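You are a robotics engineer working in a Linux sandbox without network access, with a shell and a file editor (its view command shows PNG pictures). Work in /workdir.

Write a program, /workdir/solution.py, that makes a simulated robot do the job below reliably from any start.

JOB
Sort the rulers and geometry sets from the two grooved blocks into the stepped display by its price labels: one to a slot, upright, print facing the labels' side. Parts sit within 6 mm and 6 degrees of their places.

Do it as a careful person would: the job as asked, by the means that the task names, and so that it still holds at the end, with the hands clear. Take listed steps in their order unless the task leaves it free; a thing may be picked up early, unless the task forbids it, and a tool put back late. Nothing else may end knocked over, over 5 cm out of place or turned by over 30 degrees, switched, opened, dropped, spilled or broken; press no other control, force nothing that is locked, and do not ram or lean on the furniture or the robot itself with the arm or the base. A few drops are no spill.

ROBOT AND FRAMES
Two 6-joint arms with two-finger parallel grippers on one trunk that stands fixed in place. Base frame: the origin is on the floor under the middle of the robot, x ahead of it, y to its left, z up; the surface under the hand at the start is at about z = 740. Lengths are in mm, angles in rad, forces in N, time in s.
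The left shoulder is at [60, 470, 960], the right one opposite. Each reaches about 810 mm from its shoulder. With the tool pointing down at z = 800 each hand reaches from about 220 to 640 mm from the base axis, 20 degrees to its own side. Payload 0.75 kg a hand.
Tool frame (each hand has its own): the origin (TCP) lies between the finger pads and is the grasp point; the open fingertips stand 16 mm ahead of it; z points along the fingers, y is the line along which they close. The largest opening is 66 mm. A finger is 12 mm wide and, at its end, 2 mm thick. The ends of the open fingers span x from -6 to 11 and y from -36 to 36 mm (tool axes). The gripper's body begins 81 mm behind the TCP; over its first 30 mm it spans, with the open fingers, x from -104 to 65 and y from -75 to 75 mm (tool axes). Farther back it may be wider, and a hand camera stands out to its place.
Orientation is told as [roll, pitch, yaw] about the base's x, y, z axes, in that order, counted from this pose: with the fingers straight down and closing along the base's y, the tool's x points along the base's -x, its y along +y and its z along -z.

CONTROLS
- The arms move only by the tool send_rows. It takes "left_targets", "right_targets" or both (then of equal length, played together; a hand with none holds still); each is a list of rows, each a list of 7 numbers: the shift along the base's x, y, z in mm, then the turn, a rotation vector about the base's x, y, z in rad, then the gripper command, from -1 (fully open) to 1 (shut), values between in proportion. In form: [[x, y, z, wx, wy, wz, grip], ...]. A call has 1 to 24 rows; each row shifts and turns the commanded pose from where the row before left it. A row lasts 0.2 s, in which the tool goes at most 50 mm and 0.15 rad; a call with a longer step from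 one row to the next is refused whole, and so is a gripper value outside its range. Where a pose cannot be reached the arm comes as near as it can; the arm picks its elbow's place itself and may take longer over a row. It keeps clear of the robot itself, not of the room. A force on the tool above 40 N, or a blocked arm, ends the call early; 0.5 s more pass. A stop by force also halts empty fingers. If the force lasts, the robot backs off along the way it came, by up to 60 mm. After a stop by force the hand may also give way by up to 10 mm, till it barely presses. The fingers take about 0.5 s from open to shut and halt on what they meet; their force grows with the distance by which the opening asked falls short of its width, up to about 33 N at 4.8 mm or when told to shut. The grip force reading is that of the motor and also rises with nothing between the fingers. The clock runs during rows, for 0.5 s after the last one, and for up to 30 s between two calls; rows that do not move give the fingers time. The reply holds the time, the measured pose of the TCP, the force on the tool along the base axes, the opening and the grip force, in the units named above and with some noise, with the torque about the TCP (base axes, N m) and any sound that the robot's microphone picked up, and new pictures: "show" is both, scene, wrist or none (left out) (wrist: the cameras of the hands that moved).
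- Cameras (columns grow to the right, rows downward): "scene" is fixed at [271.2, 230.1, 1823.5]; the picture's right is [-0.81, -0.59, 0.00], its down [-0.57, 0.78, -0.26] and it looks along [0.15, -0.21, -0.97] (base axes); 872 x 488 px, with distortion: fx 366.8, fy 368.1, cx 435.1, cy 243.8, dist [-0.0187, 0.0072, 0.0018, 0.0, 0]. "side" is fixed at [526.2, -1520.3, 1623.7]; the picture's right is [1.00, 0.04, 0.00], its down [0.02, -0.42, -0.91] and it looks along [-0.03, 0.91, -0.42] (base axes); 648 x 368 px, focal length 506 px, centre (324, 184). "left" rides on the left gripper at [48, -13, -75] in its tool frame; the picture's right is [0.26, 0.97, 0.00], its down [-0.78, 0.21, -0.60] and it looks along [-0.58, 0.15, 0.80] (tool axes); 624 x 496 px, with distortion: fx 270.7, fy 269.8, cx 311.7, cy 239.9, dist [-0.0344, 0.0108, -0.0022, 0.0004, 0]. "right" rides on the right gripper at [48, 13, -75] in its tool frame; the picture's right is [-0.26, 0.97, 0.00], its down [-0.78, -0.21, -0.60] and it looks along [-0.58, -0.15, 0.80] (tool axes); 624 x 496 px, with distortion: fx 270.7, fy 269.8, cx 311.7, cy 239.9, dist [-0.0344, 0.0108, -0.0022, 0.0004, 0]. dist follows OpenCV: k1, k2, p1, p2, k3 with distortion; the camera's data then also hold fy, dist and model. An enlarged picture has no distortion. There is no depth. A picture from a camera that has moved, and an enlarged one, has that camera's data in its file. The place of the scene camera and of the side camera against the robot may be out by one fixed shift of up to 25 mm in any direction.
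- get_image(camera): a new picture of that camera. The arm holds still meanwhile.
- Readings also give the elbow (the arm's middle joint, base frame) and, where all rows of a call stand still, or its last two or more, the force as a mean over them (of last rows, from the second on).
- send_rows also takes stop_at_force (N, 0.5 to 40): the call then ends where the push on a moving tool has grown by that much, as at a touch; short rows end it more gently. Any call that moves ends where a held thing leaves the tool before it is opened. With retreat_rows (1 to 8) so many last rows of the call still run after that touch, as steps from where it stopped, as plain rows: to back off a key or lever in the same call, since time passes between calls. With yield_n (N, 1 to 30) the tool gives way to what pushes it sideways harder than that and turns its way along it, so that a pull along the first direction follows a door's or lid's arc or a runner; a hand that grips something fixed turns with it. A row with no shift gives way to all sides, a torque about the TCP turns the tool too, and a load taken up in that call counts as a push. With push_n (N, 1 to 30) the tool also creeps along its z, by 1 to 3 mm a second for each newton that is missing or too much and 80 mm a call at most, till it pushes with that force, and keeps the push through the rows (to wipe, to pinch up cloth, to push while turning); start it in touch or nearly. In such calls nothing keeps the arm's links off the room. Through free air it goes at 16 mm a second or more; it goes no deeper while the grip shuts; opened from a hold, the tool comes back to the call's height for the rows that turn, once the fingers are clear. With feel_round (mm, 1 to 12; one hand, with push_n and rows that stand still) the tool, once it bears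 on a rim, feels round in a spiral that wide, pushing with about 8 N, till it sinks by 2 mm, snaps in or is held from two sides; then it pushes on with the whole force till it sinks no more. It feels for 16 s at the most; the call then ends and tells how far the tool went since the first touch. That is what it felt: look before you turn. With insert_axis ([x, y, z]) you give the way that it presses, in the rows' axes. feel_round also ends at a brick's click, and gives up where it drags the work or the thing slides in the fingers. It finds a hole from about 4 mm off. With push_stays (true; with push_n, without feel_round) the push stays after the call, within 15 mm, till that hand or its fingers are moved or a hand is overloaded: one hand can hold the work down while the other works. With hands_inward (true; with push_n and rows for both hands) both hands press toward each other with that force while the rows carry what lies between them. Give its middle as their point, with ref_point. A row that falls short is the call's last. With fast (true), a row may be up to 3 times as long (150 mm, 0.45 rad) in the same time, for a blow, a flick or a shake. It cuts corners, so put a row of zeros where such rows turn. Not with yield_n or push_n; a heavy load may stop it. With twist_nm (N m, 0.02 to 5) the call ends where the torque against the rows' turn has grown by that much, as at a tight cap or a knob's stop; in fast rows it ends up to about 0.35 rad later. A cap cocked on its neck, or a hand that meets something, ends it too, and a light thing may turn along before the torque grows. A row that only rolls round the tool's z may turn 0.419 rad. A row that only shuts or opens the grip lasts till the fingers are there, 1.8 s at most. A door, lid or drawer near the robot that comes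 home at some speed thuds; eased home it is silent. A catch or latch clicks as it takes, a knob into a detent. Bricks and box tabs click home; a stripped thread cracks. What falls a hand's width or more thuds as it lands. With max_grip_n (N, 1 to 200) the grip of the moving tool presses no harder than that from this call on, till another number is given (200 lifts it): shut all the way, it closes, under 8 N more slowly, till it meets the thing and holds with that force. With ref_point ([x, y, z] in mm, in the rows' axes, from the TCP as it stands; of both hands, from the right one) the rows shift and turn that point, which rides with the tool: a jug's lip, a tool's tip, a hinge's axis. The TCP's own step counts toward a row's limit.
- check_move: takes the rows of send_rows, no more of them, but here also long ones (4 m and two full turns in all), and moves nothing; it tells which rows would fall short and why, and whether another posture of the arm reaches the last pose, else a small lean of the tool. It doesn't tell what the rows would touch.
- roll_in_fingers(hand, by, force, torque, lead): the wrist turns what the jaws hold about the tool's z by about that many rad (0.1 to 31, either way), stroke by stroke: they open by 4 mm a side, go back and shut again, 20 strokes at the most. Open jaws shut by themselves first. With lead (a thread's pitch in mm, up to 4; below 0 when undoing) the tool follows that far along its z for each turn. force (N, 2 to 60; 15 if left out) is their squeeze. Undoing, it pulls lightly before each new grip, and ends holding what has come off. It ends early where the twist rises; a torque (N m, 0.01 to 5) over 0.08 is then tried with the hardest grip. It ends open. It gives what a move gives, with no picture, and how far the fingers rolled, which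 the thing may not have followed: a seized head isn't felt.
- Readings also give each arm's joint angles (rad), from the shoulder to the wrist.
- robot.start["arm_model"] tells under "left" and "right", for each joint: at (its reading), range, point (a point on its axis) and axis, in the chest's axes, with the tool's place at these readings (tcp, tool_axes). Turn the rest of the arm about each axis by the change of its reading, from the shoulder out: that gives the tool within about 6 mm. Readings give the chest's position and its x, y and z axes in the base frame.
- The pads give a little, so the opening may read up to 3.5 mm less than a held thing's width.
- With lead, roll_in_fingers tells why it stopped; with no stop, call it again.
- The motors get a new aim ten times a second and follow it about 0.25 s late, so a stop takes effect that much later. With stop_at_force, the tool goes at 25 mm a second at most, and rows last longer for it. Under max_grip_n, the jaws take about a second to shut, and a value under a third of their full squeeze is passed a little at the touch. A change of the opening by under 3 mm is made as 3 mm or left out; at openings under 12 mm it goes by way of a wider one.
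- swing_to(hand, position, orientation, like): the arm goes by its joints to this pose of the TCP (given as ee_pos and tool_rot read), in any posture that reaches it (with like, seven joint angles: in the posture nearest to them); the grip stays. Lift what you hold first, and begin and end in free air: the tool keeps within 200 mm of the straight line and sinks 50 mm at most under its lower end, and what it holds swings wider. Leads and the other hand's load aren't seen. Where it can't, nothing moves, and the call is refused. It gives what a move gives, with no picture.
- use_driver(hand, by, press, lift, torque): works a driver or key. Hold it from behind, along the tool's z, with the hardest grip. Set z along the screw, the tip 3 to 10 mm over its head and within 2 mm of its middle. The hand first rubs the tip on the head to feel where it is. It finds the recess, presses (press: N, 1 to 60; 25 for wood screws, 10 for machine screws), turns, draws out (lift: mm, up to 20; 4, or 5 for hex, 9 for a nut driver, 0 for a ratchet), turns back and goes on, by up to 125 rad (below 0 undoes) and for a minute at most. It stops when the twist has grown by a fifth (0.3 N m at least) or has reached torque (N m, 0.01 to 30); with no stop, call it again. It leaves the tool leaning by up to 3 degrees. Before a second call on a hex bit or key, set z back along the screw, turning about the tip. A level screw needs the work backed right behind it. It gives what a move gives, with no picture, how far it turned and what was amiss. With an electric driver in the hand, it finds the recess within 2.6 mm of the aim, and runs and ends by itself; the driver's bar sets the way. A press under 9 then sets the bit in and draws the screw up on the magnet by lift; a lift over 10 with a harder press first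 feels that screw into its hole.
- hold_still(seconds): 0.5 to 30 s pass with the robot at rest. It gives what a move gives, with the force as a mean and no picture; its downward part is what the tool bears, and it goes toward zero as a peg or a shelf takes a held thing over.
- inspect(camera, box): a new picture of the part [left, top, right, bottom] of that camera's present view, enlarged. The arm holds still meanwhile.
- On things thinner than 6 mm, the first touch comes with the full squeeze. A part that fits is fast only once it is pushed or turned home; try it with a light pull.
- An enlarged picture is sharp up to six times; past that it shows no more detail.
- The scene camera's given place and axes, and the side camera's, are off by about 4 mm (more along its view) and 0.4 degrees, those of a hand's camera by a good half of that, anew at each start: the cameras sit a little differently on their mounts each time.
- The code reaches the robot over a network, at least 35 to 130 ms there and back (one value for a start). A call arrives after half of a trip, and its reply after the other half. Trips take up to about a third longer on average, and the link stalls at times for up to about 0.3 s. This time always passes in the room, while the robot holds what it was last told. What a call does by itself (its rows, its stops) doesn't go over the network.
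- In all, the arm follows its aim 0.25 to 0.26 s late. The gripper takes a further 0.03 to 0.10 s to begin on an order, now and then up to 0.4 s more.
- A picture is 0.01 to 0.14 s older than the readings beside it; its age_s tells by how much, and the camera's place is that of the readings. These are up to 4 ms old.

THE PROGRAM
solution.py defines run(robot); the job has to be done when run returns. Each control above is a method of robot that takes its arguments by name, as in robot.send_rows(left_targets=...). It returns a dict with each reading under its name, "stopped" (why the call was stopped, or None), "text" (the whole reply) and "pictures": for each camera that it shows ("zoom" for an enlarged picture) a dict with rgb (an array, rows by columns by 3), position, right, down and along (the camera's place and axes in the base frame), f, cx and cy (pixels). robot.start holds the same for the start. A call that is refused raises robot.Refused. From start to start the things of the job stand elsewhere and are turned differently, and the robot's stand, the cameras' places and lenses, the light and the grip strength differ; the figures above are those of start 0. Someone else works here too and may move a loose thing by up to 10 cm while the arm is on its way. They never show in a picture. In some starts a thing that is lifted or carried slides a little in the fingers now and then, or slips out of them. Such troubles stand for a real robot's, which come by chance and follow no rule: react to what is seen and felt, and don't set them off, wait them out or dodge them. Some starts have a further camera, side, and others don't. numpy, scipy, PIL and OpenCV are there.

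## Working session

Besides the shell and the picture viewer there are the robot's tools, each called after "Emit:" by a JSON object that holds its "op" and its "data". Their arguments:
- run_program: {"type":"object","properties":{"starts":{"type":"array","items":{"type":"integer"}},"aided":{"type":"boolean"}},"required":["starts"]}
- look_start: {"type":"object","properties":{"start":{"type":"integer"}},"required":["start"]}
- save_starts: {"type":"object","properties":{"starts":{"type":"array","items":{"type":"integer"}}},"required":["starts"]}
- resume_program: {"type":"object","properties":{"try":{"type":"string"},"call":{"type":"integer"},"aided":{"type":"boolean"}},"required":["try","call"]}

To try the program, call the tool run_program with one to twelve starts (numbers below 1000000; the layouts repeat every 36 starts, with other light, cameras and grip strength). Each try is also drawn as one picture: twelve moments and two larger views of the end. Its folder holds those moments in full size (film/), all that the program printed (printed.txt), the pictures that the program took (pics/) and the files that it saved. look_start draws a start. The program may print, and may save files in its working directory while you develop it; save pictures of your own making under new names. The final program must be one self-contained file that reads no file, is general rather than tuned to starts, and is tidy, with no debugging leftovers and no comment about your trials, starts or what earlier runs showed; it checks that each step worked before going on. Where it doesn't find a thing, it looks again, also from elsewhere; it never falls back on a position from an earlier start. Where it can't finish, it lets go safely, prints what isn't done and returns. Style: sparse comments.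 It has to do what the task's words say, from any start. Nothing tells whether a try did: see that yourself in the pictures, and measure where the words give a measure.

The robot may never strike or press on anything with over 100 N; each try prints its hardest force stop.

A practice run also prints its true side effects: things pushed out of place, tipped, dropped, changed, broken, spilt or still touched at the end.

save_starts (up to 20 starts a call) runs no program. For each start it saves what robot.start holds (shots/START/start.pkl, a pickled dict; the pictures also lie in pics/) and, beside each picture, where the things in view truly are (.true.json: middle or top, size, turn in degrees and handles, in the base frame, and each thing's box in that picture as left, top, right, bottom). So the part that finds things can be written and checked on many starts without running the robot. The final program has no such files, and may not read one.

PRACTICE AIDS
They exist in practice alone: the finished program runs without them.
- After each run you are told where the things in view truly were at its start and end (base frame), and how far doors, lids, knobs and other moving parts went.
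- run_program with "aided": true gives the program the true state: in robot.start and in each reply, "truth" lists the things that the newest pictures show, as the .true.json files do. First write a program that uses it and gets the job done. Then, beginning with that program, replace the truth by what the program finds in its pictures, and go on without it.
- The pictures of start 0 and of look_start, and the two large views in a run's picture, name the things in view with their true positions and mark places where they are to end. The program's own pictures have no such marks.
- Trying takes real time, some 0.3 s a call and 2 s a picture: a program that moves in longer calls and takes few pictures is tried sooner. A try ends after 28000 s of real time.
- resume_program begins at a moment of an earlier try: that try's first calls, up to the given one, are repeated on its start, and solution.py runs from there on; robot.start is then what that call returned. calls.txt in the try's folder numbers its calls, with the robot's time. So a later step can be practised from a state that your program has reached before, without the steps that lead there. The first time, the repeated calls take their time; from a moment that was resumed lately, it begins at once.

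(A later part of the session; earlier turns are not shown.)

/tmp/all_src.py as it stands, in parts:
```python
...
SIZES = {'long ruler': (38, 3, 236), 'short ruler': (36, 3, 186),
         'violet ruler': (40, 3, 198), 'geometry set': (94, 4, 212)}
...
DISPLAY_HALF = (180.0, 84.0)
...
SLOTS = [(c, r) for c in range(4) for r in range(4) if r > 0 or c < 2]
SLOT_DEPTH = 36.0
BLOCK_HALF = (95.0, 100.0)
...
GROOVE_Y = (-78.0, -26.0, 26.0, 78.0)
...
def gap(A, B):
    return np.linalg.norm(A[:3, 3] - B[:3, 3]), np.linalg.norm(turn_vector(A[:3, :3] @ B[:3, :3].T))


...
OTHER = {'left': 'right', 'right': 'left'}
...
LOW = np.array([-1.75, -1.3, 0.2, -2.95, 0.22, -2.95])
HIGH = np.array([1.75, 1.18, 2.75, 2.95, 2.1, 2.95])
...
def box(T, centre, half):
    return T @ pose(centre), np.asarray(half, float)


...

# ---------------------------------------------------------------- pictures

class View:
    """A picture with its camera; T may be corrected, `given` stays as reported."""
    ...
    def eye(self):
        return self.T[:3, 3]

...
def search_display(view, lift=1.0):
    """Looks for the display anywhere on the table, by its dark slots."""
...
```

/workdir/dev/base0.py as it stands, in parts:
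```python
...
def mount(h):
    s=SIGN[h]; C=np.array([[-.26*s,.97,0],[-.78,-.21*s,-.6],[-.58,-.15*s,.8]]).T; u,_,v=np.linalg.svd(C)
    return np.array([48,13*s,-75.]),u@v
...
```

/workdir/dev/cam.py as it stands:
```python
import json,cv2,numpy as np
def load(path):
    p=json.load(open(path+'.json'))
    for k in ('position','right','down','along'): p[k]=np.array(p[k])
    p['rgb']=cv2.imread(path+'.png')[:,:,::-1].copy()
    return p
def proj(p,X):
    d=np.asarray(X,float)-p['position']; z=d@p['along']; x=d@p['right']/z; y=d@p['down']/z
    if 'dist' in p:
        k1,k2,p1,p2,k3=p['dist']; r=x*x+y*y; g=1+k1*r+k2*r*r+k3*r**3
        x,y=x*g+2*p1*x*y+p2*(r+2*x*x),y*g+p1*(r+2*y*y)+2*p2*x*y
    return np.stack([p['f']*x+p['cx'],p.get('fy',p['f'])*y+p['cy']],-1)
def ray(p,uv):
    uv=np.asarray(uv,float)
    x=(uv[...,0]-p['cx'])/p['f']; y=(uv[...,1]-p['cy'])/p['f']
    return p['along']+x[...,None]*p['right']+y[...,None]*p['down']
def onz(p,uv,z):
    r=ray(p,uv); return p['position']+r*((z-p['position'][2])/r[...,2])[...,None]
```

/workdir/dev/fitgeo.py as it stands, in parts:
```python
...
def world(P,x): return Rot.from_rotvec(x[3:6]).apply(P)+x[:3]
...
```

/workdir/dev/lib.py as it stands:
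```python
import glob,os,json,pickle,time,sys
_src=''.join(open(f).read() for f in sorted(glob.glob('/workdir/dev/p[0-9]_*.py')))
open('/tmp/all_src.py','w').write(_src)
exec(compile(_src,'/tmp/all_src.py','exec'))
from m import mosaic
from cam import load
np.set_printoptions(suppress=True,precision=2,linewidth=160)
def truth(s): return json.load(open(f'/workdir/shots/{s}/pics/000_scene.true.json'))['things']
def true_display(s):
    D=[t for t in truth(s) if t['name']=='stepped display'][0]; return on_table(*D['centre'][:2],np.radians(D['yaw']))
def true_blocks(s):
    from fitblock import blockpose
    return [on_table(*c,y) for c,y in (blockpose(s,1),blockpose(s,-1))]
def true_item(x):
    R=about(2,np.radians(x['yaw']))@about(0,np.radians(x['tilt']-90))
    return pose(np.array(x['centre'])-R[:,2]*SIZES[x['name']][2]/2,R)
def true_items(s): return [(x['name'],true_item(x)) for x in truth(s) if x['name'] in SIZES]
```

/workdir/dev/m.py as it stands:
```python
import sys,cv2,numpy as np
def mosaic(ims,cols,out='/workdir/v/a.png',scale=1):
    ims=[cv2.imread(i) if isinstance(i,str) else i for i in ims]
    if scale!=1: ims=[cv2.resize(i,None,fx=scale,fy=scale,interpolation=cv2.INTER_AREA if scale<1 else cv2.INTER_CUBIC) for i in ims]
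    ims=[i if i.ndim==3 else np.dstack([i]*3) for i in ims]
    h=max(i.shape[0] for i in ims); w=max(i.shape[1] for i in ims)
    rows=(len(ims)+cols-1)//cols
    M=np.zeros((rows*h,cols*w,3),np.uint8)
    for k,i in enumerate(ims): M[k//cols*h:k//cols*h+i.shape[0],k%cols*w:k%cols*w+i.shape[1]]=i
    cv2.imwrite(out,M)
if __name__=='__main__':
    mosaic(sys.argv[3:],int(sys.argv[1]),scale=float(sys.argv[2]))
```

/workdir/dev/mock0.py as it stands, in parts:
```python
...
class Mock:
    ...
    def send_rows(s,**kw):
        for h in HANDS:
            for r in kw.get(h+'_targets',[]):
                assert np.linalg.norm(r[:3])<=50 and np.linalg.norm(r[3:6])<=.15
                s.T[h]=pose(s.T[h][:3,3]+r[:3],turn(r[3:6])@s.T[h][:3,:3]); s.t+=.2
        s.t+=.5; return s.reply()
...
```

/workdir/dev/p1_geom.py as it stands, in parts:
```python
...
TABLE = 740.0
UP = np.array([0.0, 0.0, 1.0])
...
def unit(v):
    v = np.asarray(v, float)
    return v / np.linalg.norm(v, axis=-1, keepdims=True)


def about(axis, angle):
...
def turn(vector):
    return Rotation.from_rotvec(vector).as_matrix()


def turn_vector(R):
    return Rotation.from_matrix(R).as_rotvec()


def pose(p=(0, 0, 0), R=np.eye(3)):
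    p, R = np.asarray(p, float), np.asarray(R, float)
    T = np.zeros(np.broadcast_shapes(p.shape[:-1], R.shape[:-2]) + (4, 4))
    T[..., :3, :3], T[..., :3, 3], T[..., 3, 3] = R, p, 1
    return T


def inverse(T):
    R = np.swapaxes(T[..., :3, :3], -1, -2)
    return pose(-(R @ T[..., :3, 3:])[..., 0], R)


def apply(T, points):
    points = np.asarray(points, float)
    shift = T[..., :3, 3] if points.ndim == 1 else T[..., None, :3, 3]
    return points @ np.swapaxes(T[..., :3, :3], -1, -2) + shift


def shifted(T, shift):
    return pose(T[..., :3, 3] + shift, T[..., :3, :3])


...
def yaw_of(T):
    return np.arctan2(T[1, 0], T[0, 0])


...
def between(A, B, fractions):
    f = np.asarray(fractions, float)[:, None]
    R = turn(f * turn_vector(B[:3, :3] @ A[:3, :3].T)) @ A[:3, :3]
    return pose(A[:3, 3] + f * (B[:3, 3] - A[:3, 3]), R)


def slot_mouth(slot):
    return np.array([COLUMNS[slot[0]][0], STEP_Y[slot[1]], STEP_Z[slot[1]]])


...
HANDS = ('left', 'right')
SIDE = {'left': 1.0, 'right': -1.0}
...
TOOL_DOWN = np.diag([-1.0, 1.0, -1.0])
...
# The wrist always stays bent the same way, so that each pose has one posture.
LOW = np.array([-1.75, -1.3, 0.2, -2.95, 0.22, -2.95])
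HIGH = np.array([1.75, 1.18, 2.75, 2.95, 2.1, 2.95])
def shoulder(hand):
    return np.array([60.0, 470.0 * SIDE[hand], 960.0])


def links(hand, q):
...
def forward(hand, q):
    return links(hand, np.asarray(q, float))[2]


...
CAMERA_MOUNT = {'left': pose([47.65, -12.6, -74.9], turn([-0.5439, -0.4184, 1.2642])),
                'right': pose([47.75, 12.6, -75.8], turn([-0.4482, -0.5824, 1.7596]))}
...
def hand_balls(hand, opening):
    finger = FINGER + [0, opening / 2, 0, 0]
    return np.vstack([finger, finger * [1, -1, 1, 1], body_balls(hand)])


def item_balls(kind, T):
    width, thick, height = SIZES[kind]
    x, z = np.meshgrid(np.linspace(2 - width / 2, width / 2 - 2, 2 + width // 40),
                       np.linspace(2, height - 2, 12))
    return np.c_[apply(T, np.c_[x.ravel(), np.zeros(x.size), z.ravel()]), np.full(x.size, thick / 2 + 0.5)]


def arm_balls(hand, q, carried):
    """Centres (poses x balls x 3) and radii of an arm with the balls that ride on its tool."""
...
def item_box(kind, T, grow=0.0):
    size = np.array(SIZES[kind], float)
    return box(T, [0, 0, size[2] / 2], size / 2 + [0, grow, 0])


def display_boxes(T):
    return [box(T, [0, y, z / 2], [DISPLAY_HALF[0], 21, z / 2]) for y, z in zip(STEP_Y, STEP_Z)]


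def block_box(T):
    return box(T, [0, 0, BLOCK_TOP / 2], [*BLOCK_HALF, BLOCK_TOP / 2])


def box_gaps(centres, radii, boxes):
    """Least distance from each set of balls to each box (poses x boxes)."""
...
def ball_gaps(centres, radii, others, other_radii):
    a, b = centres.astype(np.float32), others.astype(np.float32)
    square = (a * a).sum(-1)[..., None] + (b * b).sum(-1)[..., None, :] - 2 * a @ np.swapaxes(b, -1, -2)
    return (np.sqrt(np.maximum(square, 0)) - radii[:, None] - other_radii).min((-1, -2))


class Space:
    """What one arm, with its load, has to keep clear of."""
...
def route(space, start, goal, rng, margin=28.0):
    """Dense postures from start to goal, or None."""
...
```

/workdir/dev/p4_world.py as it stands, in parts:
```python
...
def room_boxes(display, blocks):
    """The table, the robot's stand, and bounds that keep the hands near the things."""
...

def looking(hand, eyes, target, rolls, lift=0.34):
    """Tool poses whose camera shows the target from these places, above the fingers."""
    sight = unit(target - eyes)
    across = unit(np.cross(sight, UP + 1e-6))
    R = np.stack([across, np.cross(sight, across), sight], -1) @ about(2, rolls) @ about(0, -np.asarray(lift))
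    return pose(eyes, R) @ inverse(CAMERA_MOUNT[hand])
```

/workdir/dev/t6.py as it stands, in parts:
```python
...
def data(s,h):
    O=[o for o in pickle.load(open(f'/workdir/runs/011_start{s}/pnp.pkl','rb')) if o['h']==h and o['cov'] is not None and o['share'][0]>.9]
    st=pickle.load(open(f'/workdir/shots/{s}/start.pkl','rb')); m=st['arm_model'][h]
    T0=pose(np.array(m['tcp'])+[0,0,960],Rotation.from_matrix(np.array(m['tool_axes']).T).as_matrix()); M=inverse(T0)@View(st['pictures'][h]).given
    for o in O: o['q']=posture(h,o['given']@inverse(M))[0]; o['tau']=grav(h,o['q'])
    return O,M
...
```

```bash
cd /workdir/dev; sed -i 's/LOW = np.array(\[-1.75, -1.3, 0.2, -2.95, 0.22, -2.95\])/LOW = np.array([-1.75, -1.3, 0.52, -2.95, 0.25, -2.95])/' p1_geom.py
cat > p3_motion.py <<'E'
# ---------------------------------------------------------------- calibration

# Joint offsets, sag, the shoulder's place and the camera's mount.
ARM_SPREAD = np.r_[0.025, 0.012, 0.012, 0.05, 0.035, 0.05, [0.004] * 4, [1.5] * 3, [2.5] * 3, [0.005] * 3]
THINGS = ('display', 'left block', 'right block')


def gravity_levers(q):
    fore, roll, bend = q[..., 1] + q[..., 2], q[..., 3], q[..., 4]
    return np.stack([0.6 * (np.sin(q[..., 1] + 0.2) + np.sin(fore)), np.sin(fore),
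                     -np.sin(fore) * np.sin(bend) * np.sin(roll),
                     np.sin(fore) * np.cos(bend) * np.cos(roll) + np.cos(fore) * np.sin(bend)], -1)


class Calibration:
    """A Kalman filter over the errors of the arms and cameras, and the places of the things."""

    def __init__(self):
        spreads = {'left': ARM_SPREAD, 'right': ARM_SPREAD, 'scene': [15] * 3 + [0.01] * 3,
                   **{name: [100, 100, 1] for name in THINGS}}
        ends = np.cumsum([len(s) for s in spreads.values()])
        self.part = {name: np.arange(end - len(s), end) for (name, s), end in zip(spreads.items(), ends)}
        self.P = np.diag(np.concatenate(list(spreads.values())) ** 2)
        self.x = np.zeros(len(self.P))

    def offsets(self, hand, q, x=None):
        p = (self.x if x is None else x)[..., self.part[hand]]
        sag = p[..., 6:10] * gravity_levers(q)
        return p[..., :6] + np.pad(sag, [(0, 0)] * (sag.ndim - 1) + [(1, 1)])

    def tool(self, hand, q, x=None):
        x = self.x if x is None else x
        return shifted(forward(hand, q + self.offsets(hand, q, x)), x[..., self.part[hand][10:13]])

    def readings_for(self, hand, T):
        q = posture(hand, shifted(T, -self.x[self.part[hand][10:13]]))[0]
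        return q - self.offsets(hand, q)

    def camera(self, name, given, x=None):
        p = (self.x if x is None else x)[..., self.part[name][-6:]]
        if name in HANDS:
            given = self.tool(name, posture(name, given @ inverse(CAMERA_MOUNT[name]))[0], x) @ CAMERA_MOUNT[name]
        return given @ pose(p[..., :3], turn(p[..., 3:]))

    def thing(self, name, x=None):
        p = (self.x if x is None else x)[..., self.part[name]]
        return pose(p * [1, 1, 0] + TABLE * UP, about(2, p[..., 2]))

    def put(self, name, T, spread):
        k = self.part[name]
        self.x[k] = *T[:2, 3], yaw_of(T)
        self.P[k], self.P[:, k] = 0, 0
        self.loosen(name, spread)

    def loosen(self, name, spread):
        k = self.part[name]
        self.P[k, k] += np.array([spread, spread, spread / 150]) ** 2

    def misfit(self, name, given, thing, seen, x):
        """How the camera's expected pose against a thing differs from the seen one, and the slopes of that."""
        steps = 1e-3 * np.sqrt(np.diag(self.P))
        xs = x + np.vstack([0 * steps, np.diag(steps)])
        E = inverse(seen) @ inverse(self.thing(thing, xs)) @ self.camera(name, given, xs)
        e = np.c_[E[:, :3, 3], turn_vector(E[:, :3, :3])]
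        return e[0], (e[1:] - e[0]).T / steps

    def doubt(self, name, given, thing):
        """How far, in millimetres, the thing may lie from where this camera expects it."""
        seen = inverse(self.thing(thing)) @ self.camera(name, given)
        _, J = self.misfit(name, given, thing, seen, self.x)
        J = J[:3] + np.cross(J[3:].T, inverse(seen)[:3, 3]).T
        return np.sqrt(np.linalg.eigvalsh(J @ self.P @ J.T)[-1])

    def update(self, name, given, thing, seen, covariance):
        """Takes in a camera pose seen against a thing, unless it is too unlikely."""
        noise = 16 * covariance + np.diag([0.5] * 3 + [0.0014] * 3) ** 2
        x = self.x
        for _ in range(3):
            e, J = self.misfit(name, given, thing, seen, x)
            e = e + J @ (self.x - x)
            S = J @ self.P @ J.T + noise
            K = np.linalg.solve(S, J @ self.P).T
            x = self.x - K @ e
        self.surprise = e @ np.linalg.solve(S, e)
        if self.surprise > 45:
            return False
        self.x, self.P = x, self.P - K @ S @ K.T
        return True


# ---------------------------------------------------------------- moving an arm

# A joint starts to move only when its command leads it by this much.
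DEAD_BAND = np.array([3.5, 24, 7.5, 3.5, 4.5, 3]) / 1000
SHOULDER_STIFFNESS = 120.0
WIDEST = 66.0


class Trouble(Exception):
    """A step did not work."""


class Arm:
    def __init__(self, robot, hand, calibration):
        self.robot, self.hand, self.calibration = robot, hand, calibration
        self.slack, self.grip = np.zeros(6), -1.0
        self.read(robot.start)

    @property
    def T(self):
        return self.calibration.tool(self.hand, self.q)

    @property
    def posture(self):
        return self.q + self.calibration.offsets(self.hand, self.q)

    def read(self, reply):
        rot = Rotation.from_euler('xyz', reply[self.hand + '_tool_rot']).as_matrix()
        q = posture(self.hand, pose(reply[self.hand + '_ee_pos'], rot @ TOOL_DOWN))[0]
        joints = np.delete(reply[self.hand + '_joint angles'], 2)
        self.q = q if np.abs(q - joints).max() < 0.03 else joints
        self.opening = reply[self.hand + '_opening']
        self.force = np.array(reply[self.hand + '_force'])

    def felt_slack(self):
        lever = (links(self.hand, self.q)[1] - shoulder(self.hand)) / 1000
        torque = np.cross(lever, self.force) @ about(2, -SIDE[self.hand] * self.q[0])[:, 1]
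        return (0.8 - torque) / SHOULDER_STIFFNESS

    def drive(self, postures):
        """Goes through these joint readings, leading each joint across its dead band."""
        q, slack, rows = self.q, self.slack, []
        last = forward(self.hand, q + slack)
        for target in postures:
            lead = np.clip(slack + 15 * (target - q), -0.8 * DEAD_BAND, 0.8 * DEAD_BAND)
            slack = np.where(target > q, np.maximum(slack, lead), np.minimum(slack, lead))
            q, T = target, forward(self.hand, target + slack)
            step = np.r_[T[:3, 3] - last[:3, 3], turn_vector(T[:3, :3] @ last[:3, :3].T)]
            n = 1 + int(max(np.linalg.norm(step[:3]) / 49, np.linalg.norm(step[3:]) / 0.147))
            rows += [[*(step / n).tolist(), self.grip]] * n
            last = T
        near = np.abs(np.array(postures) - self.q).max() < 0.12
        for k in range(0, len(rows), 24):
            reply = self.robot.send_rows(**{self.hand + '_targets': rows[k:k + 24]})
            self.read(reply)
            if reply['stopped']:
                self.slack = np.zeros(6)
                raise Trouble(f"the {self.hand} arm was stopped: {reply['stopped']}")
        self.slack = np.clip(slack + (q - self.q if near else 0.25 * slack), -DEAD_BAND, DEAD_BAND)
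        self.slack[1] = (self.slack[1] + np.clip(self.felt_slack(), -DEAD_BAND[1], DEAD_BAND[1])) / 2

    def follow(self, path):
        """Runs along dense postures, slowly at both ends."""
        path = path - self.calibration.offsets(self.hand, path)
        T = forward(self.hand, path)
        turns = np.linalg.norm(turn_vector(T[1:, :3, :3] @ np.swapaxes(T[:-1, :3, :3], 1, 2)), axis=1)
        effort = np.maximum.reduce([np.linalg.norm(np.diff(T[:, :3, 3], axis=0), axis=1) / 40, turns / 0.13,
                                    np.abs(np.diff(path, axis=0)).max(1) / 0.16])
        done = np.cumsum(effort)
        time = np.r_[0, np.cumsum(effort / np.clip(0.3 + 0.35 * np.minimum(done, done[-1] - done), 0, 1))]
        ticks = np.linspace(0, time[-1], int(time[-1]) + 2)[1:]
        self.drive(np.stack([np.interp(ticks, time, joint) for joint in path.T], 1))

    def step_to(self, goal, rows=2):
        way = between(self.T, goal, np.arange(1, rows + 1) / rows)
        self.drive(self.calibration.readings_for(self.hand, way))

    def miss(self, goal, points):
        return np.linalg.norm(apply(self.T, points) - apply(goal, points), axis=1).max()

    def glide(self, goal, step=15.0, within=1.5, points=((0, 0, 10), (0, 0, -90))):
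        """Goes straight, in short calls that each begin where the tool really is; tells if it got there."""
        start = self.T
        n = int(self.miss(goal, points) / step) + 1
        for T in between(start, goal, np.arange(1, n + 1) / n):
            self.step_to(T)
        for _ in range(4):
            if self.miss(goal, points) > within:
                self.step_to(goal, 1)
        return self.miss(goal, points) < within + 2

    def open_to(self, width):
        self.grip = 1 - 2 * width / WIDEST
        self.read(self.robot.send_rows(**{self.hand + '_targets': [[0, 0, 0, 0, 0, 0, self.grip]] * 2}))


E
cat > /tmp/c.py <<'E'
import sys; sys.path.insert(0,'/workdir/dev')
from lib import *
for s in (10,5,12):
    C=Calibration(); st=pickle.load(open(f'/workdir/shots/{s}/start.pkl','rb'))
    v=View(st['pictures']['scene']); D=search_display(v,15.0); Dt=true_display(s)
    C.put('display',D,15)
    O=pickle.load(open(f'/workdir/runs/011_start{s}/pnp.pkl','rb'))
    O=[o for o in O if o['cov'] is not None and o['share'][0]>.9]
    out=[]
    t=time.time()
    for o in O:
        d=C.doubt(o['h'],o['given'],'display')
        seen=inverse(Dt)@o['T']
        E=inverse(seen)@inverse(C.thing('display'))@C.camera(o['h'],o['given'])
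        pt=inverse(seen)[:3,3]; err=np.linalg.norm(apply(E,pt)-pt)
        ok=C.update(o['h'],o['given'],'display',seen,o['cov']); out.append(f"{o['h'][0]}{d:.1f}/{err:.1f}/{C.surprise:.0f}")
    print(s,time.time()-t,' '.join(out)); print(C.thing('display')[:3,3]-Dt[:3,3],np.degrees(yaw_of(C.thing('display'))-yaw_of(Dt)))
    for h in HANDS: print(np.degrees(C.x[C.part[h]][:10]),C.x[C.part[h]][10:16],np.degrees(C.x[C.part[h]][16:]))
E
python /tmp/c.py
```

```text
10 0.07329130172729492 l27.7/10.3/2 l1.1/1.4/2 l0.9/1.1/2 l7.8/13.8/5 l3.2/1.8/1 l2.1/1.4/1 l0.7/0.6/1 l0.6/0.3/0 l1.1/0.5/1 l1.4/0.9/3 l0.7/0.2/1 l0.6/0.2/0 l0.5/0.6/1 l0.5/1.1/3 l0.4/0.5/1 l0.4/0.6/1 l0.4/0.4/1 l0.6/0.5/0 r32.2/23.2/5 r1.1/0.5/1 r1.0/0.7/0 r4.1/2.4/2 r4.3/1.3/1 r2.5/2.1/2 r0.8/1.1/1 r0.6/0.4/0 r0.7/0.8/1 r0.8/1.8/2 r0.6/0.2/0 r0.5/0.6/1 r0.4/1.2/2 r0.4/0.4/0 r0.5/0.6/1 r0.6/0.6/1 r0.5/0.4/0 r0.4/0.5/1 r0.6/0.3/0 r0.4/0.5/0
[ 0.68 -1.3   0.  ] 0.1945568080530716
[ 1.73  0.14 -0.01 -4.43 -0.58  4.65  0.01 -0.14  0.27  0.13] [-0.2  -1.81  0.1  -0.18 -1.22 -0.14] [ 0.03  0.04 -0.02]
[ 0.54  0.22 -0.09 -2.59  0.44  0.95 -0.02 -0.06  0.   -0.09] [ 0.1   1.93 -0.77  3.15 -1.94  1.23] [-0.2  -0.07 -0.09]
5 0.07555103302001953 l27.5/13.1/2 l1.2/0.3/0 l1.0/0.4/0 l8.2/3.9/1 l3.3/2.4/2 l2.0/0.7/1 l0.7/0.4/0 l0.6/0.8/1 l1.2/2.1/2 l1.0/0.9/2 l1.1/0.6/2 l0.6/0.3/0 l0.5/0.3/0 l0.5/0.5/1 l0.7/0.8/1 l0.5/0.3/1 l0.4/0.3/1 l0.4/0.3/0 l0.4/0.3/1 l0.5/1.0/3 r32.5/7.7/1 r1.1/0.6/0 r0.9/1.0/1 r8.0/5.0/1 r4.0/3.1/2 r0.9/0.4/0 r0.6/0.4/0 r0.5/0.5/0 r0.8/0.7/1 r0.9/1.3/2 r0.9/0.5/1 r0.6/0.4/1 r0.5/0.3/0 r0.4/0.3/0 r0.6/0.4/0 r0.5/0.3/0 r0.4/0.2/0 r0.4/0.8/1 r0.4/0.5/1 r0.6/0.4/0
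[ 4.66 -3.54  0.  ] 0.07277050410021481
[ 0.6   0.04 -0.36  0.04 -1.85 -1.49 -0.04  0.1   0.18  0.06] [-0.22  1.22 -0.03 -0.51  0.9  -1.81] [-0.08 -0.08 -0.03]
[-0.66  0.17 -0.38  0.52  0.76 -0.16 -0.03 -0.03  0.14  0.07] [ 0.2  -1.01 -0.71 -1.41  1.91 -1.17] [0.12 0.01 0.03]
12 0.0722959041595459 l27.4/15.9/4 l1.1/0.7/0 l0.8/1.3/2 l8.5/6.5/2 l5.1/4.1/1 l1.4/1.6/2 l0.7/0.5/0 l0.6/0.9/1 l1.9/1.3/2 l0.9/1.3/3 l0.8/0.6/1 l0.5/0.5/0 l0.4/0.7/1 l0.5/1.5/2 l0.5/0.8/5 l0.6/1.1/1 l0.5/0.7/1 l0.4/0.6/1 l0.7/0.9/1 l0.4/0.5/0 r28.6/31.3/3 r1.0/1.1/1 r0.8/1.0/1 r4.1/3.9/2 r4.5/2.7/1 r2.2/1.6/3 r0.8/1.2/2 r1.1/0.5/1 r0.7/0.7/0 r0.9/0.7/1 r0.6/0.4/0 r0.4/0.3/0 r0.5/0.8/1 r0.5/1.7/15 r0.5/2.0/12 r0.4/1.2/5 r0.4/0.9/3 r0.3/2.2/16 r0.4/2.0/10
[-4.77  4.26  0.  ] 0.8744945248012226
[-0.18  0.01 -0.1  -0.89  2.28 -2.75 -0.02 -0.    0.   -0.05] [ 0.12  0.24 -1.1  -0.15 -2.25  1.55] [0.05 0.07 0.09]
[-0.98  0.01 -0.14  3.8   0.92  0.45 -0.06  0.07 -0.17 -0.21] [-0.06 -0.51  0.21 -2.71  0.4   0.41] [-0.13  0.01  0.04]
```

```bash
cd /workdir/dev; cat > p5_plan.py <<'E'
# ---------------------------------------------------------------- grasps and the order of work

PAD = np.array([1.5, 0.0, 10.0])
PICK_OPENING, RELEASE_OPENING, PASS_OPENING = 22.0, 14.0, 34.0
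BACK_OFF, LIFT = 42.0, 58.0
LEAST_CLEARANCE = 4.5
PASS_COST = 3.0
ROOM = np.array([0.2, 0.2, 0.45, 0.3, 0.4, 0.3])


def grasp_poses(kind):
    """Tool poses in an item's frame: the fingers on its faces, the hand slanted in its plane."""
    width, _, height = SIZES[kind]
    spots = [(slant, height - 18) for slant in range(-90, 91, 15)]
    spots += [(slant, height - drop) for slant in (-90, -75, 75, 90) for drop in (55, 95)]
    spots += [(slant, 22) for slant in (-135, -90, 90, 135, 180)]
    grasps = []
    for (slant, z), flip in itertools.product(spots, (0, np.pi)):
        R = about(1, np.radians(slant)) @ about(2, flip) @ TOOL_DOWN
        grasps.append(pose([(17 - width / 2) * R[0, 2], 0, z] - R @ PAD, R))
    return np.array(grasps)


GRASPS = {kind: grasp_poses(kind) for kind in SIZES}
HOLDS = [(hand, g) for hand in HANDS for g in range(len(GRASPS['long ruler']))]
STATIONS = np.array([pose([x, y, z], about(2, yaw)) for x in (270, 350, 440) for y in (-130, 0, 130)
                     for z in (890, 1085) for yaw in np.arange(12) * np.pi / 6])


def backed(T, distance=BACK_OFF):
    return T @ pose([0, 0, -distance])


def upright(T):
    return pose(T[:3, 3], about(2, yaw_of(T)))


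def strain(q):
    return (np.maximum(0, 1 - np.minimum(q - LOW, HIGH - q) / ROOM) ** 2).sum(-1)


def tightness(clearance):
    return np.where(clearance < LEAST_CLEARANCE, np.inf, 4 * np.maximum(0, 1 - clearance / 18) ** 2)


def sweep(hand, phases, boxes):
    """Strain, and clearance from each box, of moves given as (tool poses, balls) for each of their phases."""
    qs, oks = zip(*[posture(hand, T) for T, _ in phases])
    ok = np.all(oks, 0) & (np.abs(np.diff(qs, axis=0)).max((0, 2)) < 0.5)
    cost, clear = np.full(len(ok), np.inf), np.full((len(ok), len(boxes)), 99.0)
    if ok.any():
        cost[ok] = np.max([strain(q[ok]) for q in qs], 0)
        for q, (_, balls) in zip(qs, phases):
            centres, radii = arm_balls(hand, q[ok], balls)
            clear[ok] = np.minimum(clear[ok], box_gaps(centres[:, :-3], radii[:-3], boxes))
    return cost, clear


def site_options(kind, T, opening, boxes):
    """For each hold: strain and clearances of taking an item that stands at T, or of leaving it there."""
    at, straight = T @ GRASPS[kind], upright(T) @ GRASPS[kind]
    results = [sweep(hand, [(backed(at, d), hand_balls(hand, opening)) for d in (BACK_OFF, BACK_OFF / 2, 0)]
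                     + [(shifted(straight, z * UP), hand_balls(hand, 3)) for z in (5, LIFT / 2, LIFT)], boxes)
               for hand in HANDS]
    return np.concatenate([r[0] for r in results]), np.concatenate([r[1] for r in results])


def station_costs(kind, boxes):
    """The cost of each hold at each of the places where an item may pass from hand to hand."""
    balls = item_balls(kind, np.eye(4))
    free = box_gaps(apply(STATIONS, balls[:, :3]), balls[:, 3], boxes).min(1) > 40
    T = (STATIONS[None] @ GRASPS[kind][:, None]).reshape(-1, 4, 4)
    costs = []
    for hand in HANDS:
        cost, clear = sweep(hand, [(backed(T, d), hand_balls(hand, PASS_OPENING)) for d in (BACK_OFF + 15, 0)], boxes)
        costs.append(np.where(free, (cost + tightness(clear.min(1) - 25)).reshape(-1, len(STATIONS)), np.inf))
    return np.vstack(costs)


def pass_costs(kind, stations):
    """The cost of passing an item from each hold to each other one."""
    left, right = (hand_balls(hand, PASS_OPENING) for hand in HANDS)
    G, n = GRASPS[kind], len(GRASPS[kind])
    clear = np.min([ball_gaps(apply(backed(G, a), left[:, :3])[:, None], left[:, 3],
                              apply(backed(G, b), right[:, :3])[None], right[:, 3])
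                    for a, b in ((0, 0), (BACK_OFF, 0), (0, BACK_OFF))], 0)
    costs = np.full((2 * n, 2 * n), np.inf)
    costs[:n, n:] = PASS_COST + tightness(clear - 10) + (stations[:n, None] + stations[None, n:]).min(-1)
    costs[n:, :n] = costs[:n, n:].T
    return costs


class Plan:
    """Which item goes to which slot when, and by which holds."""

    def __init__(self, world):
        self.world = world
        self.sites = [item for item in world.items if item.holder != 'display'] + SLOTS
        self.kinds = [world.column_kinds[s[0]] if s in SLOTS else s.kind for s in self.sites]
        self.first_slot = len(self.sites) - len(SLOTS)
        poses = [world.frame('display') @ seat(s) if s in SLOTS else world.pose(s) for s in self.sites]
        boxes = [standing_box(kind, T, s in SLOTS) for s, kind, T in zip(self.sites, self.kinds, poses)]
        self.strain, self.clear = [], []
        for k, (site, kind, T) in enumerate(zip(self.sites, self.kinds, poses)):
            cost, clear = site_options(kind, T, RELEASE_OPENING if site in SLOTS else PICK_OPENING,
                                       boxes + world.fixed_boxes())
            clear[:, k] = 99
            self.strain.append(cost)
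            self.clear.append(np.c_[clear[:, :len(boxes)], clear[:, len(boxes):].min(1) - 8])
        self.strain, self.clear = np.array(self.strain), np.array(self.clear)
        self.stations = {kind: station_costs(kind, world.rough_boxes()) for kind in SIZES}
        self.passes = {kind: pass_costs(kind, self.stations[kind]) for kind in SIZES}

    def present(self):
        filled = [item.slot for item in self.world.items]
        return np.array([s in filled if s in SLOTS else s.holder in THINGS[1:] for s in self.sites])

    def costs(self, present):
        return self.strain + tightness(self.clear[:, :, np.r_[present, True]].min(-1))

    def spread(self, kind, costs):
        """Least costs of reaching each hold with no, one, two and three passes."""
        levels = [costs]
        for _ in range(3):
            levels.append((levels[-1][:, None] + self.passes[kind]).min(0))
        return np.array(levels)

    def chain(self, kind, starts, ends):
        """The cheapest holds in a row, from costs at the first one and at the last one."""
        levels = self.spread(kind, starts)
        n, hold = np.unravel_index((levels + ends).argmin(), levels.shape)
        if np.isinf(levels[n, hold] + ends[hold]):
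            return None
        holds = [hold]
        for level in levels[:n][::-1]:
            holds.append((level + self.passes[kind][:, holds[-1]]).argmin())
        return holds[::-1]

    def slots_left_out(self, filled):
        """How many slots cannot be filled, judged by taking a full display apart again."""
        slots = np.arange(self.first_slot, len(self.sites))
        standing = np.ones(len(slots), bool)
        while True:
            clear = self.clear[slots][:, :, np.r_[slots[standing], -1]].min(-1)
            free = np.isfinite(self.strain[slots] + tightness(clear)).any(1) & standing & ~filled
            if not free.any():
                return int((standing & ~filled).sum())
            standing &= ~free

    def order(self, width=12):
        """Moves (item, slot) as site numbers, as many as can be done, by a beam search."""
        first, beam, known = self.first_slot, [(0.0, self.present(), [])], {}
        while True:
            options = {}
            for spent, present, moves in beam:
                costs = self.costs(present)
                reach = {i: self.spread(self.kinds[i], costs[i]).min(0) for i in np.flatnonzero(present[:first])}
                for i, j in itertools.product(reach, first + np.flatnonzero(~present[first:])):
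                    cost = spent + (reach[i] + costs[j]).min()
                    if self.kinds[i] == self.kinds[j] and np.isfinite(cost):
                        after = present.copy()
                        after[[i, j]] = False, True
                        if cost < options.get(after.tobytes(), [np.inf])[0]:
                            options[after.tobytes()] = cost, after, moves + [(i, j)]
            if not options:
                return beam[0][2], beam[0][0]
            beam = sorted(options.values(), key=lambda o: o[0] + self.outlook(o[1], known))[:width]

    def outlook(self, present, known):
        """A guess at what the rest of the work costs."""
        first = self.first_slot
        filled, waiting = present[first:], np.flatnonzero(present[:first])
        if filled.tobytes() not in known:
            costs = self.costs(np.r_[np.zeros(first, bool), filled])
            rest = 50 * self.slots_left_out(filled) + np.minimum(costs[first:][~filled].min(1), 50).sum()
            ends = {kind: self.spread(kind, costs[first:][~filled & (np.array(self.kinds[first:]) == kind)]
                                      .min(0, initial=np.inf)).min(0) for kind in SIZES}
            known[filled.tobytes()] = rest, [min((costs[i] + ends[self.kinds[i]]).min() - ends[self.kinds[i]].min(), 50)
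                                             if np.isfinite(ends[self.kinds[i]].min()) else 0 for i in range(first)]
        rest, each = known[filled.tobytes()]
        return rest + sum(each[i] for i in waiting)


E
python - <<'E'
s=open('/workdir/dev/p4_world.py').read()
s=s[:s.index("def looking")]+'''def looking(hand, eyes, target, rolls, lift=0.34):
    """Tool poses whose camera shows the target from these places, above the fingers."""
    sight = unit(target - eyes)
    across = unit(np.cross(sight, UP + 1e-6))
    R = np.stack([across, np.cross(sight, across), sight], -1) @ about(2, rolls) @ about(0, -np.asarray(lift))
    return pose(eyes, R) @ inverse(CAMERA_MOUNT[hand])


def seat(slot):
    return pose(slot_mouth(slot) - SLOT_DEPTH * UP)


def standing_box(kind, T, in_display):
    return item_box(kind, T, 4.0 if in_display else 1.0)


@dataclass(eq=False)
class Item:
    kind: str
    holder: str
    local: np.ndarray
    slot: tuple = None


class World:
    """The robot and what it knows of the things around it."""

    def __init__(self, robot):
        self.robot, self.calibration = robot, Calibration()
        self.arms = {hand: Arm(robot, hand, self.calibration) for hand in HANDS}
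        self.items, self.column_kinds = [], list(SIZES)
        self.found, self.unexplored = [], list(THINGS[1:])
        self.rng = np.random.default_rng(0)

    def frame(self, name):
        return self.arms[name].T if name in HANDS else self.calibration.thing(name)

    def pose(self, item):
        return self.frame(item.holder) @ item.local

    def hand_to(self, item, holder):
        item.local, item.holder = inverse(self.frame(holder)) @ self.pose(item), holder

    def held(self, hand):
        return next((item for item in self.items if item.holder == hand), None)

    def room(self):
        return room_boxes(self.frame('display'), [self.frame(name) for name in THINGS[1:]])

    def fixed_boxes(self):
        return self.room() + display_boxes(self.frame('display')) + [block_box(self.frame(n)) for n in THINGS[1:]]

    def bound(self, name):
        """A box round a thing with all that may stand in it."""
        half = [DISPLAY_HALF[0], DISPLAY_HALF[1] + 10, 150] if name == 'display' else [*np.add(BLOCK_HALF, [0, 5]), 125]
        return box(self.frame(name), half[2] * UP, half)

    def rough_boxes(self):
        return self.room() + [self.bound(name) for name in THINGS]

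    def item_boxes(self, without=None):
        return [standing_box(item.kind, self.pose(item), item.holder == 'display')
                for item in self.items if item.holder in THINGS and item is not without]

    def boxes(self, without=None):
        return self.fixed_boxes() + self.item_boxes(without) + [self.bound(name) for name in self.unexplored]

    def carried(self, hand):
        item, balls = self.held(hand), hand_balls(hand, max(self.arms[hand].opening, 3))
        return balls if item is None else np.vstack([balls, item_balls(item.kind, item.local)])

    def body(self, hand):
        centres, radii = arm_balls(hand, self.arms[hand].posture, self.carried(hand))
        return centres[0], radii

    def space(self, hand):
        return Space(hand, self.carried(hand), self.boxes(), self.body(OTHER[hand]))

    def way(self, hand, T):
        q, ok = posture(hand, T)
        return route(self.space(hand), self.arms[hand].posture, q, self.rng) if ok else None

    def go(self, hand, T):
        path = self.way(hand, T)
        if path is None:
            raise Trouble(f'the {hand} arm has no free way')
        self.arms[hand].follow(path)


'''
open('/workdir/dev/p4_world.py','w').write(s)
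E
cat >> lib.py <<'E'
ARR={'left block':[('l',20.5,3,1),('s',50.3,2,1),('v',-60,3,1),('l',-54.5,2,-1),('s',-49.8,0,1),('v',45.2,0,-1),('g',30,1,1)],
     'right block':[('l',-61.3,3,1),('s',-55,2,1),('l',55.2,2,1),('s',50,0,-1),('v',-40,0,1),('g',34.7,3,1),('g',-25,1,-1)]}
KN={k[0]:k for k in SIZES}
def known_items(name,flip=False):
    out=[]
    for k,x,g,f in ARR[name]:
        lean=np.radians(2.4 if k=='g' else 4.6); R=about(0,-lean)@about(2,0 if f>0 else np.pi)
        T=pose([x,GROOVE_Y[g]-(1.0 if k=='g' else 1.5),9],R)
        out.append(Item(KN[k],name,pose(R=about(2,np.pi))@T if flip else T))
    return out
class Dummy:
    def __init__(s,n): s.start=pickle.load(open(f'/workdir/shots/{n}/start.pkl','rb'))
def true_world(n,robot=None):
    w=World(robot or Dummy(n)); C=w.calibration
    for name,T in zip(THINGS,[true_display(n)]+true_blocks(n)): C.put(name,T,1)
    w.items=known_items('left block')+known_items('right block'); w.unexplored=[]
    return w
E
cat > t13.py <<'E'
from lib import *
for s in map(int,sys.argv[1:]) if sys.argv[1:] else range(26):
    w=true_world(s); t=time.time(); P=Plan(w); t1=time.time(); moves,cost=P.order(); t2=time.time()
    pres=P.present(); out=[]
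    for i,j in moves:
        c=P.costs(pres); ch=P.chain(P.kinds[i],c[i],c[j]); pres[[i,j]]=False,True
        out.append(f"{P.kinds[i][0]}{P.sites[j][1]}"+''.join(HOLDS[k][0][0].upper() for k in ch))
    c=P.costs(np.zeros(28,bool))
    print(s,len(moves),round(cost),f'{t1-t:.1f} {t2-t1:.1f}',' '.join(out),'| none:',[(P.kinds[k][0],k) for k in range(28) if np.isinf(c[k].min())])
E
python - <<'E'
import sys; sys.path.insert(0,'/workdir/dev')
from lib import *
for s in (0,4,10):
    w=true_world(s)
    for it in w.items:
        T=w.pose(it); b=min(true_items(s),key=lambda x:gap(x[1],T)[0]); E=inverse(T)@b[1]; print(it.kind[0],b[0][0],E[:3,3].round(0),np.degrees(turn_vector(E[:3,:3])).round(0),end=';')
    print()
E
python t13.py
```

```text
l l [ 0. -0.  0.] [-0. -0.  0.];s s [-0. -1.  0.] [-0. -0.  0.];v v [ 0. -0.  0.] [-0. -0.  0.];l l [-0.  1.  0.] [0. 0. 0.];s s [ 0. -0.  0.] [-0. -0.  0.];v v [0. 0. 0.] [0. 0. 0.];g g [0. 1. 0.] [ 0. -0.  0.];l l [ 0. -0.  0.] [-0. -0. -0.];s s [ 1. -0.  0.] [-0. -0. -0.];l l [ 0. -1.  0.] [-0. -0. -0.];s s [-0.  0.  0.] [ 0. -0. -0.];v v [ 0. -1.  0.] [-0. -0. -0.];g g [-0.  1.  0.] [ 0.  0. -0.];g g [-0. -1.  0.] [-0. -0. -0.];
l l [-0. -1.  0.] [-0. -0.  0.];s s [ 0. -0.  0.] [-0. -0.  0.];v v [ 0. -0.  0.] [-0. -0.  0.];l l [0. 1. 0.] [0. 0. 0.];s s [ 0. -0.  0.] [-0. -0.  0.];v v [-0.  0.  0.] [0. 0. 0.];g g [1. 1. 0.] [ 0. -0. -0.];l l [-0. -1.  0.] [-0. -0. -0.];s s [-0. -0.  0.] [-0. -0. -0.];l l [-0. -0.  0.] [-0. -0. -0.];s s [-0.  1.  0.] [ 0. -0.  0.];v v [ 1. -1.  0.] [-0. -0. -0.];g g [-0.  1.  0.] [ 0. -0. -0.];g g [-1. -1.  0.] [-0. -0. -0.];
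l l [-0. -1.  0.] [-0.  0.  0.];s s [-0. -1.  0.] [-0.  0.  0.];v v [ 0. -0.  0.] [-0.  0.  0.];l l [0. 0. 0.] [ 0. -0. -0.];s s [ 0. -0.  0.] [-0.  0.  0.];v v [-0.  0.  0.] [ 0. -0. -0.];g g [0. 1. 0.] [ 0. -0.  0.];l l [ 0. -0.  0.] [-0.  0. -0.];s s [ 1. -0.  0.] [-0.  0. -0.];l l [ 0. -1.  0.] [-0.  0. -0.];s s [-0.  1.  0.] [ 0. -0.  0.];v v [-0. -0.  0.] [-0.  0. -0.];g g [0. 1. 0.] [ 0. -0.  0.];g g [-0. -1.  0.] [-0. -0.  0.];
0 12 41 1.3 0.2 g1R g2LR v1L v2RL s0L s1RL s2RLRL l0L s3LRL l1L l3RL l2RL | none: [('v', 24), ('g', 27)]
1 11 51 1.1 0.2 s1LRL s2R v1RL g1LRL v2L g2RL g3RL l1RLR s3RLR l3LR l2RLR | none: [('l', 0), ('v', 2), ('l', 14), ('s', 18)]
2 11 50 1.1 0.2 v1LR s0R s1LRLR l0R l1RLR g3L g2R v2RLR s2RLR s3LR l2LR | none: [('l', 0), ('g', 25)]
3 11 56 1.2 0.2 g3RL v2LR v1RLR s0LR s2R s1LR l0RLR s3RLR l2LR l1LR l3RLR | none: [('g', 25), ('g', 26)]
4 12 20 1.2 0.3 l0L l2LR l1R s0RL s1LR g1R l3R s2R g2L v1L g3R v2R | none: []
5 14 40 1.2 0.3 l0L s0L s2L s3RL l1L l2RL v1L v3LRL l3RL v2RLR g1L g2R g3RLR s1RL | none: []
6 9 14 1.1 0.2 g1R v1R s0R s1L l0LR g2L v2LR v3L s3L | none: [('l', 0), ('l', 7), ('l', 9), ('g', 12)]
7 13 11 1.2 0.4 l0R s2L l1L l2L g1L s3L g2R v3R g3R s0R v1L v2L s1RL | none: [('l', 7)]
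8 11 30 1.1 0.2 s1L s2RLRL l0L l1L l2RL s0L v1R v2LR g1RLR g3LR g2R | none: [('l', 17), ('s', 21)]
9 11 34 1.2 0.2 s0RL s1L l0L g1RL g2LR v2L v3RL s3LRL l2L v1LRL l1RL | none: []
10 14 31 1.2 0.4 l0R s2L s3RL l1L l3L l2RL s0L v3LR v1L v2RLR g1L g2R g3R s1RL | none: []
11 12 29 1.2 0.2 s1L s2LRL l0L l2RL l1L s0RL v1LR v2LR g1R v3R g2R g3LR | none: [('l', 17), ('s', 21)]
12 12 28 1.1 0.3 l0L l2RLRL g1R v1L l3RLRL s0L s1L g2L s3R v3R g3L v2L | none: []
13 14 18 1.4 0.4 g2RL g3L g1R s0R v1L v2RL s1L l0R s3RL l1RL l2L v3L l3L s2L | none: []
14 9 28 1.2 0.1 v1L s1RLRL v2RLR g1RLR g3LR s0L l0L l1L g2R | none: [('l', 16), ('l', 17), ('s', 21), ('v', 24)]
15 12 43 1.1 0.2 s0L l0L l3R s1LRLR v1LRLR g1R s2R g2R v2R s3R v3LRLR g3LR | none: [('l', 15), ('l', 16)]
16 14 36 1.2 0.3 l2LR l1R s0RL s1LR l0LRL s2LR v2LR v1L g1RL g2R l3R s3R v3R g3LR | none: []
17 13 14 1.2 0.3 l0L l2R g1L s0L s1L s2RL v1L v2L g2R l3R s3R g3R v3R | none: []
18 14 35 1.1 0.4 s0R l1R s1L g2L v1L s2L l3LRLR l0LRL v2L g3R v3R g1RL l2RLR s3R | none: []
19 8 10 1.2 0.2 v3L s1L l0L s2RL v1R g1L g2R s0L | none: [('l', 0), ('v', 2), ('l', 7), ('l', 9), ('g', 12)]
20 14 19 1.1 0.4 g3RL v3RL l1L s3L l2L l0R l3RL s0R g1L v1L v2L s1L g2R s2RL | none: []
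21 14 41 1.1 0.5 s0R l0R l1RLR s1LRL s2RL v1RL g2L g3R v2L s3L l3LR l2LR v3L g1RL | none: []
22 14 44 1.1 0.4 l0LRL l1LRL l2LRL s3RL s0L s1L s2RL v1L v2RL g1L v3L g3R g2RL l3RL | none: []
23 13 32 1.1 0.4 l0L g1L s2L g2R v3R s0R s1L g3RLR v1L v2LRL l1RL s3RL l2L | none: [('l', 7)]
24 14 28 1.1 0.3 l0R s2L l1L s1RLR g1R v3R g2LR g3R s3RL l3L s0L v1L v2LRL l2RL | none: []
25 14 21 1.0 0.3 s2L g1R g2R g3LR v3L s1RL l1L v1L v2RL l0R s3RL l2L s0L l3RL | none: []
```

```bash
cd /workdir/dev; cat > t14.py <<'E'
from lib import *
def nm(P,k): return (P.kinds[k][0]+(str(P.sites[k][1]) if k>=14 else f'#{k}')) if k<28 else 'fixed'
def gname(k):
    h,g=HOLDS[k]; G=GRASPS['long ruler'][g]; return f"{h[0].upper()}{np.degrees(np.arctan2(-G[0,2],-G[2,2])):.0f}/{(G[:3,:3]@PAD+G[:3,3])[2]-236:.0f}{'f' if g%2 else ''}"
if __name__=='__main__':
  for s in map(int,sys.argv[1:]):
    w=true_world(s); P=Plan(w); moves,cost=P.order(); pres=P.present()
    for i,j in moves: pres[[i,j]]=False,True
    print(s,'left out at start',P.slots_left_out(np.zeros(14,bool)))
    c=P.costs(pres)
    for k in [k for k in range(28) if pres[k]==(k<14)]:
        cl=np.where(np.r_[pres,True],P.clear[k],99); ok=np.flatnonzero(np.isfinite(P.strain[k])); ok=ok[np.argsort(-cl[ok].min(1))][:5]
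        print('  ',nm(P,k),c[k].min().round(1),[f"{gname(a)} {cl[a].min():.0f} {nm(P,cl[a].argmin())}" for a in ok])
E
python t14.py 4 7 9 12 17 23
```

```text
4 left out at start 0
   s#1 0.0 ['L-0/-18 71 v#2', 'L-0/-18f 70 v#2', 'L-15/-18 58 v#2', 'L-15/-18f 50 v#2', 'L-30/-18 42 v#2']
   v#2 0.0 ['L-15/-18 90 s#1', 'L-0/-18 82 s#1', 'L-0/-18f 82 s#1', 'L15/-18f 71 s#1', 'L15/-18 70 s#1']
   s3 0.1 ['R30/-18f 19 s2', 'R45/-18f 2 g3', 'R30/-18 -13 g3', 'R60/-18f -14 g3', 'R60/-18 -28 g3']
   v3 0.1 ['R15/-18f 21 v2', 'R15/-18 21 v2', 'R30/-18f 7 g3', 'R30/-18 -1 g3', 'R45/-18f -8 g3']
7 left out at start 0
   l#7 inf ['R90/-95f -8 fixed', 'R90/-18 -8 fixed', 'R90/-18f -8 fixed', 'R90/-55f -9 fixed', 'R90/-55 -9 fixed']
   l3 0.0 ['L-30/-18f 19 l2', 'L-30/-18 19 l2', 'L-45/-18 18 l2', 'L-45/-18f 18 l2', 'L-75/-18f 17 l2']
9 left out at start 0
   l#7 inf ['R60/-18f -6 g#12', 'R75/-18f -12 g#12', 'R60/-18 -14 g#12', 'R90/-18f -16 g#12', 'R75/-55f -22 g#12']
   s#8 inf ['R15/-18f 4 l#7', 'R15/-18 4 l#7', 'R30/-18f 3 g#12', 'R30/-18 2 g#12', 'R45/-18 1 g#12']
   g#12 0.0 ['R45/-18f 91 fixed', 'R45/-18 91 fixed', 'R60/-18f 91 fixed', 'R60/-18 91 fixed', 'R75/-18 91 fixed']
   l3 0.0 ['L-75/-18f 17 l2', 'L-75/-18 17 l2', 'L-90/-18f 17 l2', 'L-90/-18 17 l2', 'L-90/-55f 16 fixed']
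   s2 inf ['L-45/-18 -15 l2', 'L-45/-18f -17 l2', 'L-90/-18 -18 l1', 'L-90/-18f -18 l1', 'L-90/-95 -18 l1']
   g3 inf ['R75/-55f -17 l#7', 'R90/-18f -19 l#7', 'R90/-18 -28 l#7', 'R75/-55 -28 l#7', 'R75/-95 -32 l#7']
12 left out at start 0
   l#0 0.0 ['L-15/-18 89 fixed', 'L-0/-18 86 fixed', 'L-0/-18f 75 fixed', 'L-15/-18f 44 fixed', 'L-30/-18 41 fixed']
   s#10 0.0 ['R-0/-18f 91 fixed', 'R15/-18f 91 fixed', 'R-0/-18 91 fixed', 'R-15/-18f 91 fixed', 'R-30/-18f 91 fixed']
   l1 0.5 ['L60/-18f 12 l2', 'L45/-18f 10 l2', 'L45/-18 10 l2', 'L75/-18f -4 v1', 'L75/-55f -18 v2']
   s2 1.8 ['L30/-18f 7 v3', 'L45/-18f -7 v2', 'L30/-18 -13 g2', 'L60/-18f -18 v3', 'L45/-18 -28 g2']
17 left out at start 0
   l#0 0.0 ['L-45/-18 91 fixed', 'L-45/-18f 91 fixed', 'L-30/-18f 91 fixed', 'L-30/-18 91 fixed', 'L-15/-18f 91 fixed']
   l1 0.7 ['L60/-18f 12 l2', 'L75/-18f -4 v1', 'L75/-55f -18 v2', 'L60/-18 -28 v1', 'L75/-18 -28 v1']
23 left out at start 0
   l#7 inf []
   l3 0.0 ['L-45/-18 18 l2', 'L-45/-18f 18 l2', 'L-75/-18f 17 l2', 'L-75/-18 17 l2', 'L-60/-18f 17 l2']
```

```bash
cd /workdir/dev; cat > /tmp/c.py <<'E'
import sys; sys.path.insert(0,'/workdir/dev')
from lib import *
for s in range(26):
    D=true_display(s); far=apply(D,[[a*180,b*84,0] for a in(-1,1) for b in(-1,1)])[:,0].max()
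    B=true_blocks(s); fb=[apply(b,[[a*95,c*100,0] for a in(-1,1) for c in(-1,1)])[:,0].max().round() for b in B]
    o=[t for t in truth(s) if t['name'] not in SIZES and t['name'] not in('stepped display','grooved block')]
    print(s,D[:2,3],round(far),fb,[(t['name'][:9],t['centre'],t['yaw'],t['size'] if s==0 else '') for t in o if t['centre'][1]>-700])
E
python /tmp/c.py | sed 's/np.float64//g'
```

```text
0 [573.  28.] 663 [(517.0), (599.0)] []
1 [564.  52.] 651 [(712.0), (668.0)] []
2 [557.  18.] 702 [(699.0), (608.0)] []
3 [574. 115.] 739 [(599.0), (711.0)] []
4 [455. -30.] 650 [(606.0), (664.0)] []
5 [505.  70.] 592 [(520.0), (591.0)] []
6 [502.  71.] 701 [(723.0), (667.0)] []
7 [440.  56.] 548 [(510.0), (632.0)] []
8 [539.  59.] 647 [(583.0), (694.0)] []
9 [551.  65.] 635 [(520.0), (626.0)] []
10 [493.  64.] 598 [(479.0), (540.0)] []
11 [529.  67.] 654 [(537.0), (599.0)] []
12 [457. 104.] 648 [(625.0), (498.0)] []
13 [457.  52.] 647 [(565.0), (580.0)] []
14 [563.  65.] 680 [(584.0), (640.0)] []
15 [441.  10.] 620 [(640.0), (583.0)] []
16 [493.   3.] 690 [(650.0), (717.0)] []
17 [460.  33.] 649 [(548.0), (506.0)] []
18 [404.  27.] 503 [(566.0), (590.0)] []
19 [474.  71.] 576 [(646.0), (665.0)] []
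20 [485.  67.] 578 [(517.0), (591.0)] []
21 [503.  68.] 625 [(654.0), (581.0)] []
22 [457. 159.] 638 [(563.0), (547.0)] []
23 [453.  22.] 564 [(603.0), (648.0)] []
24 [484.  27.] 568 [(524.0), (593.0)] []
25 [493.  27.] 586 [(588.0), (627.0)] []
```

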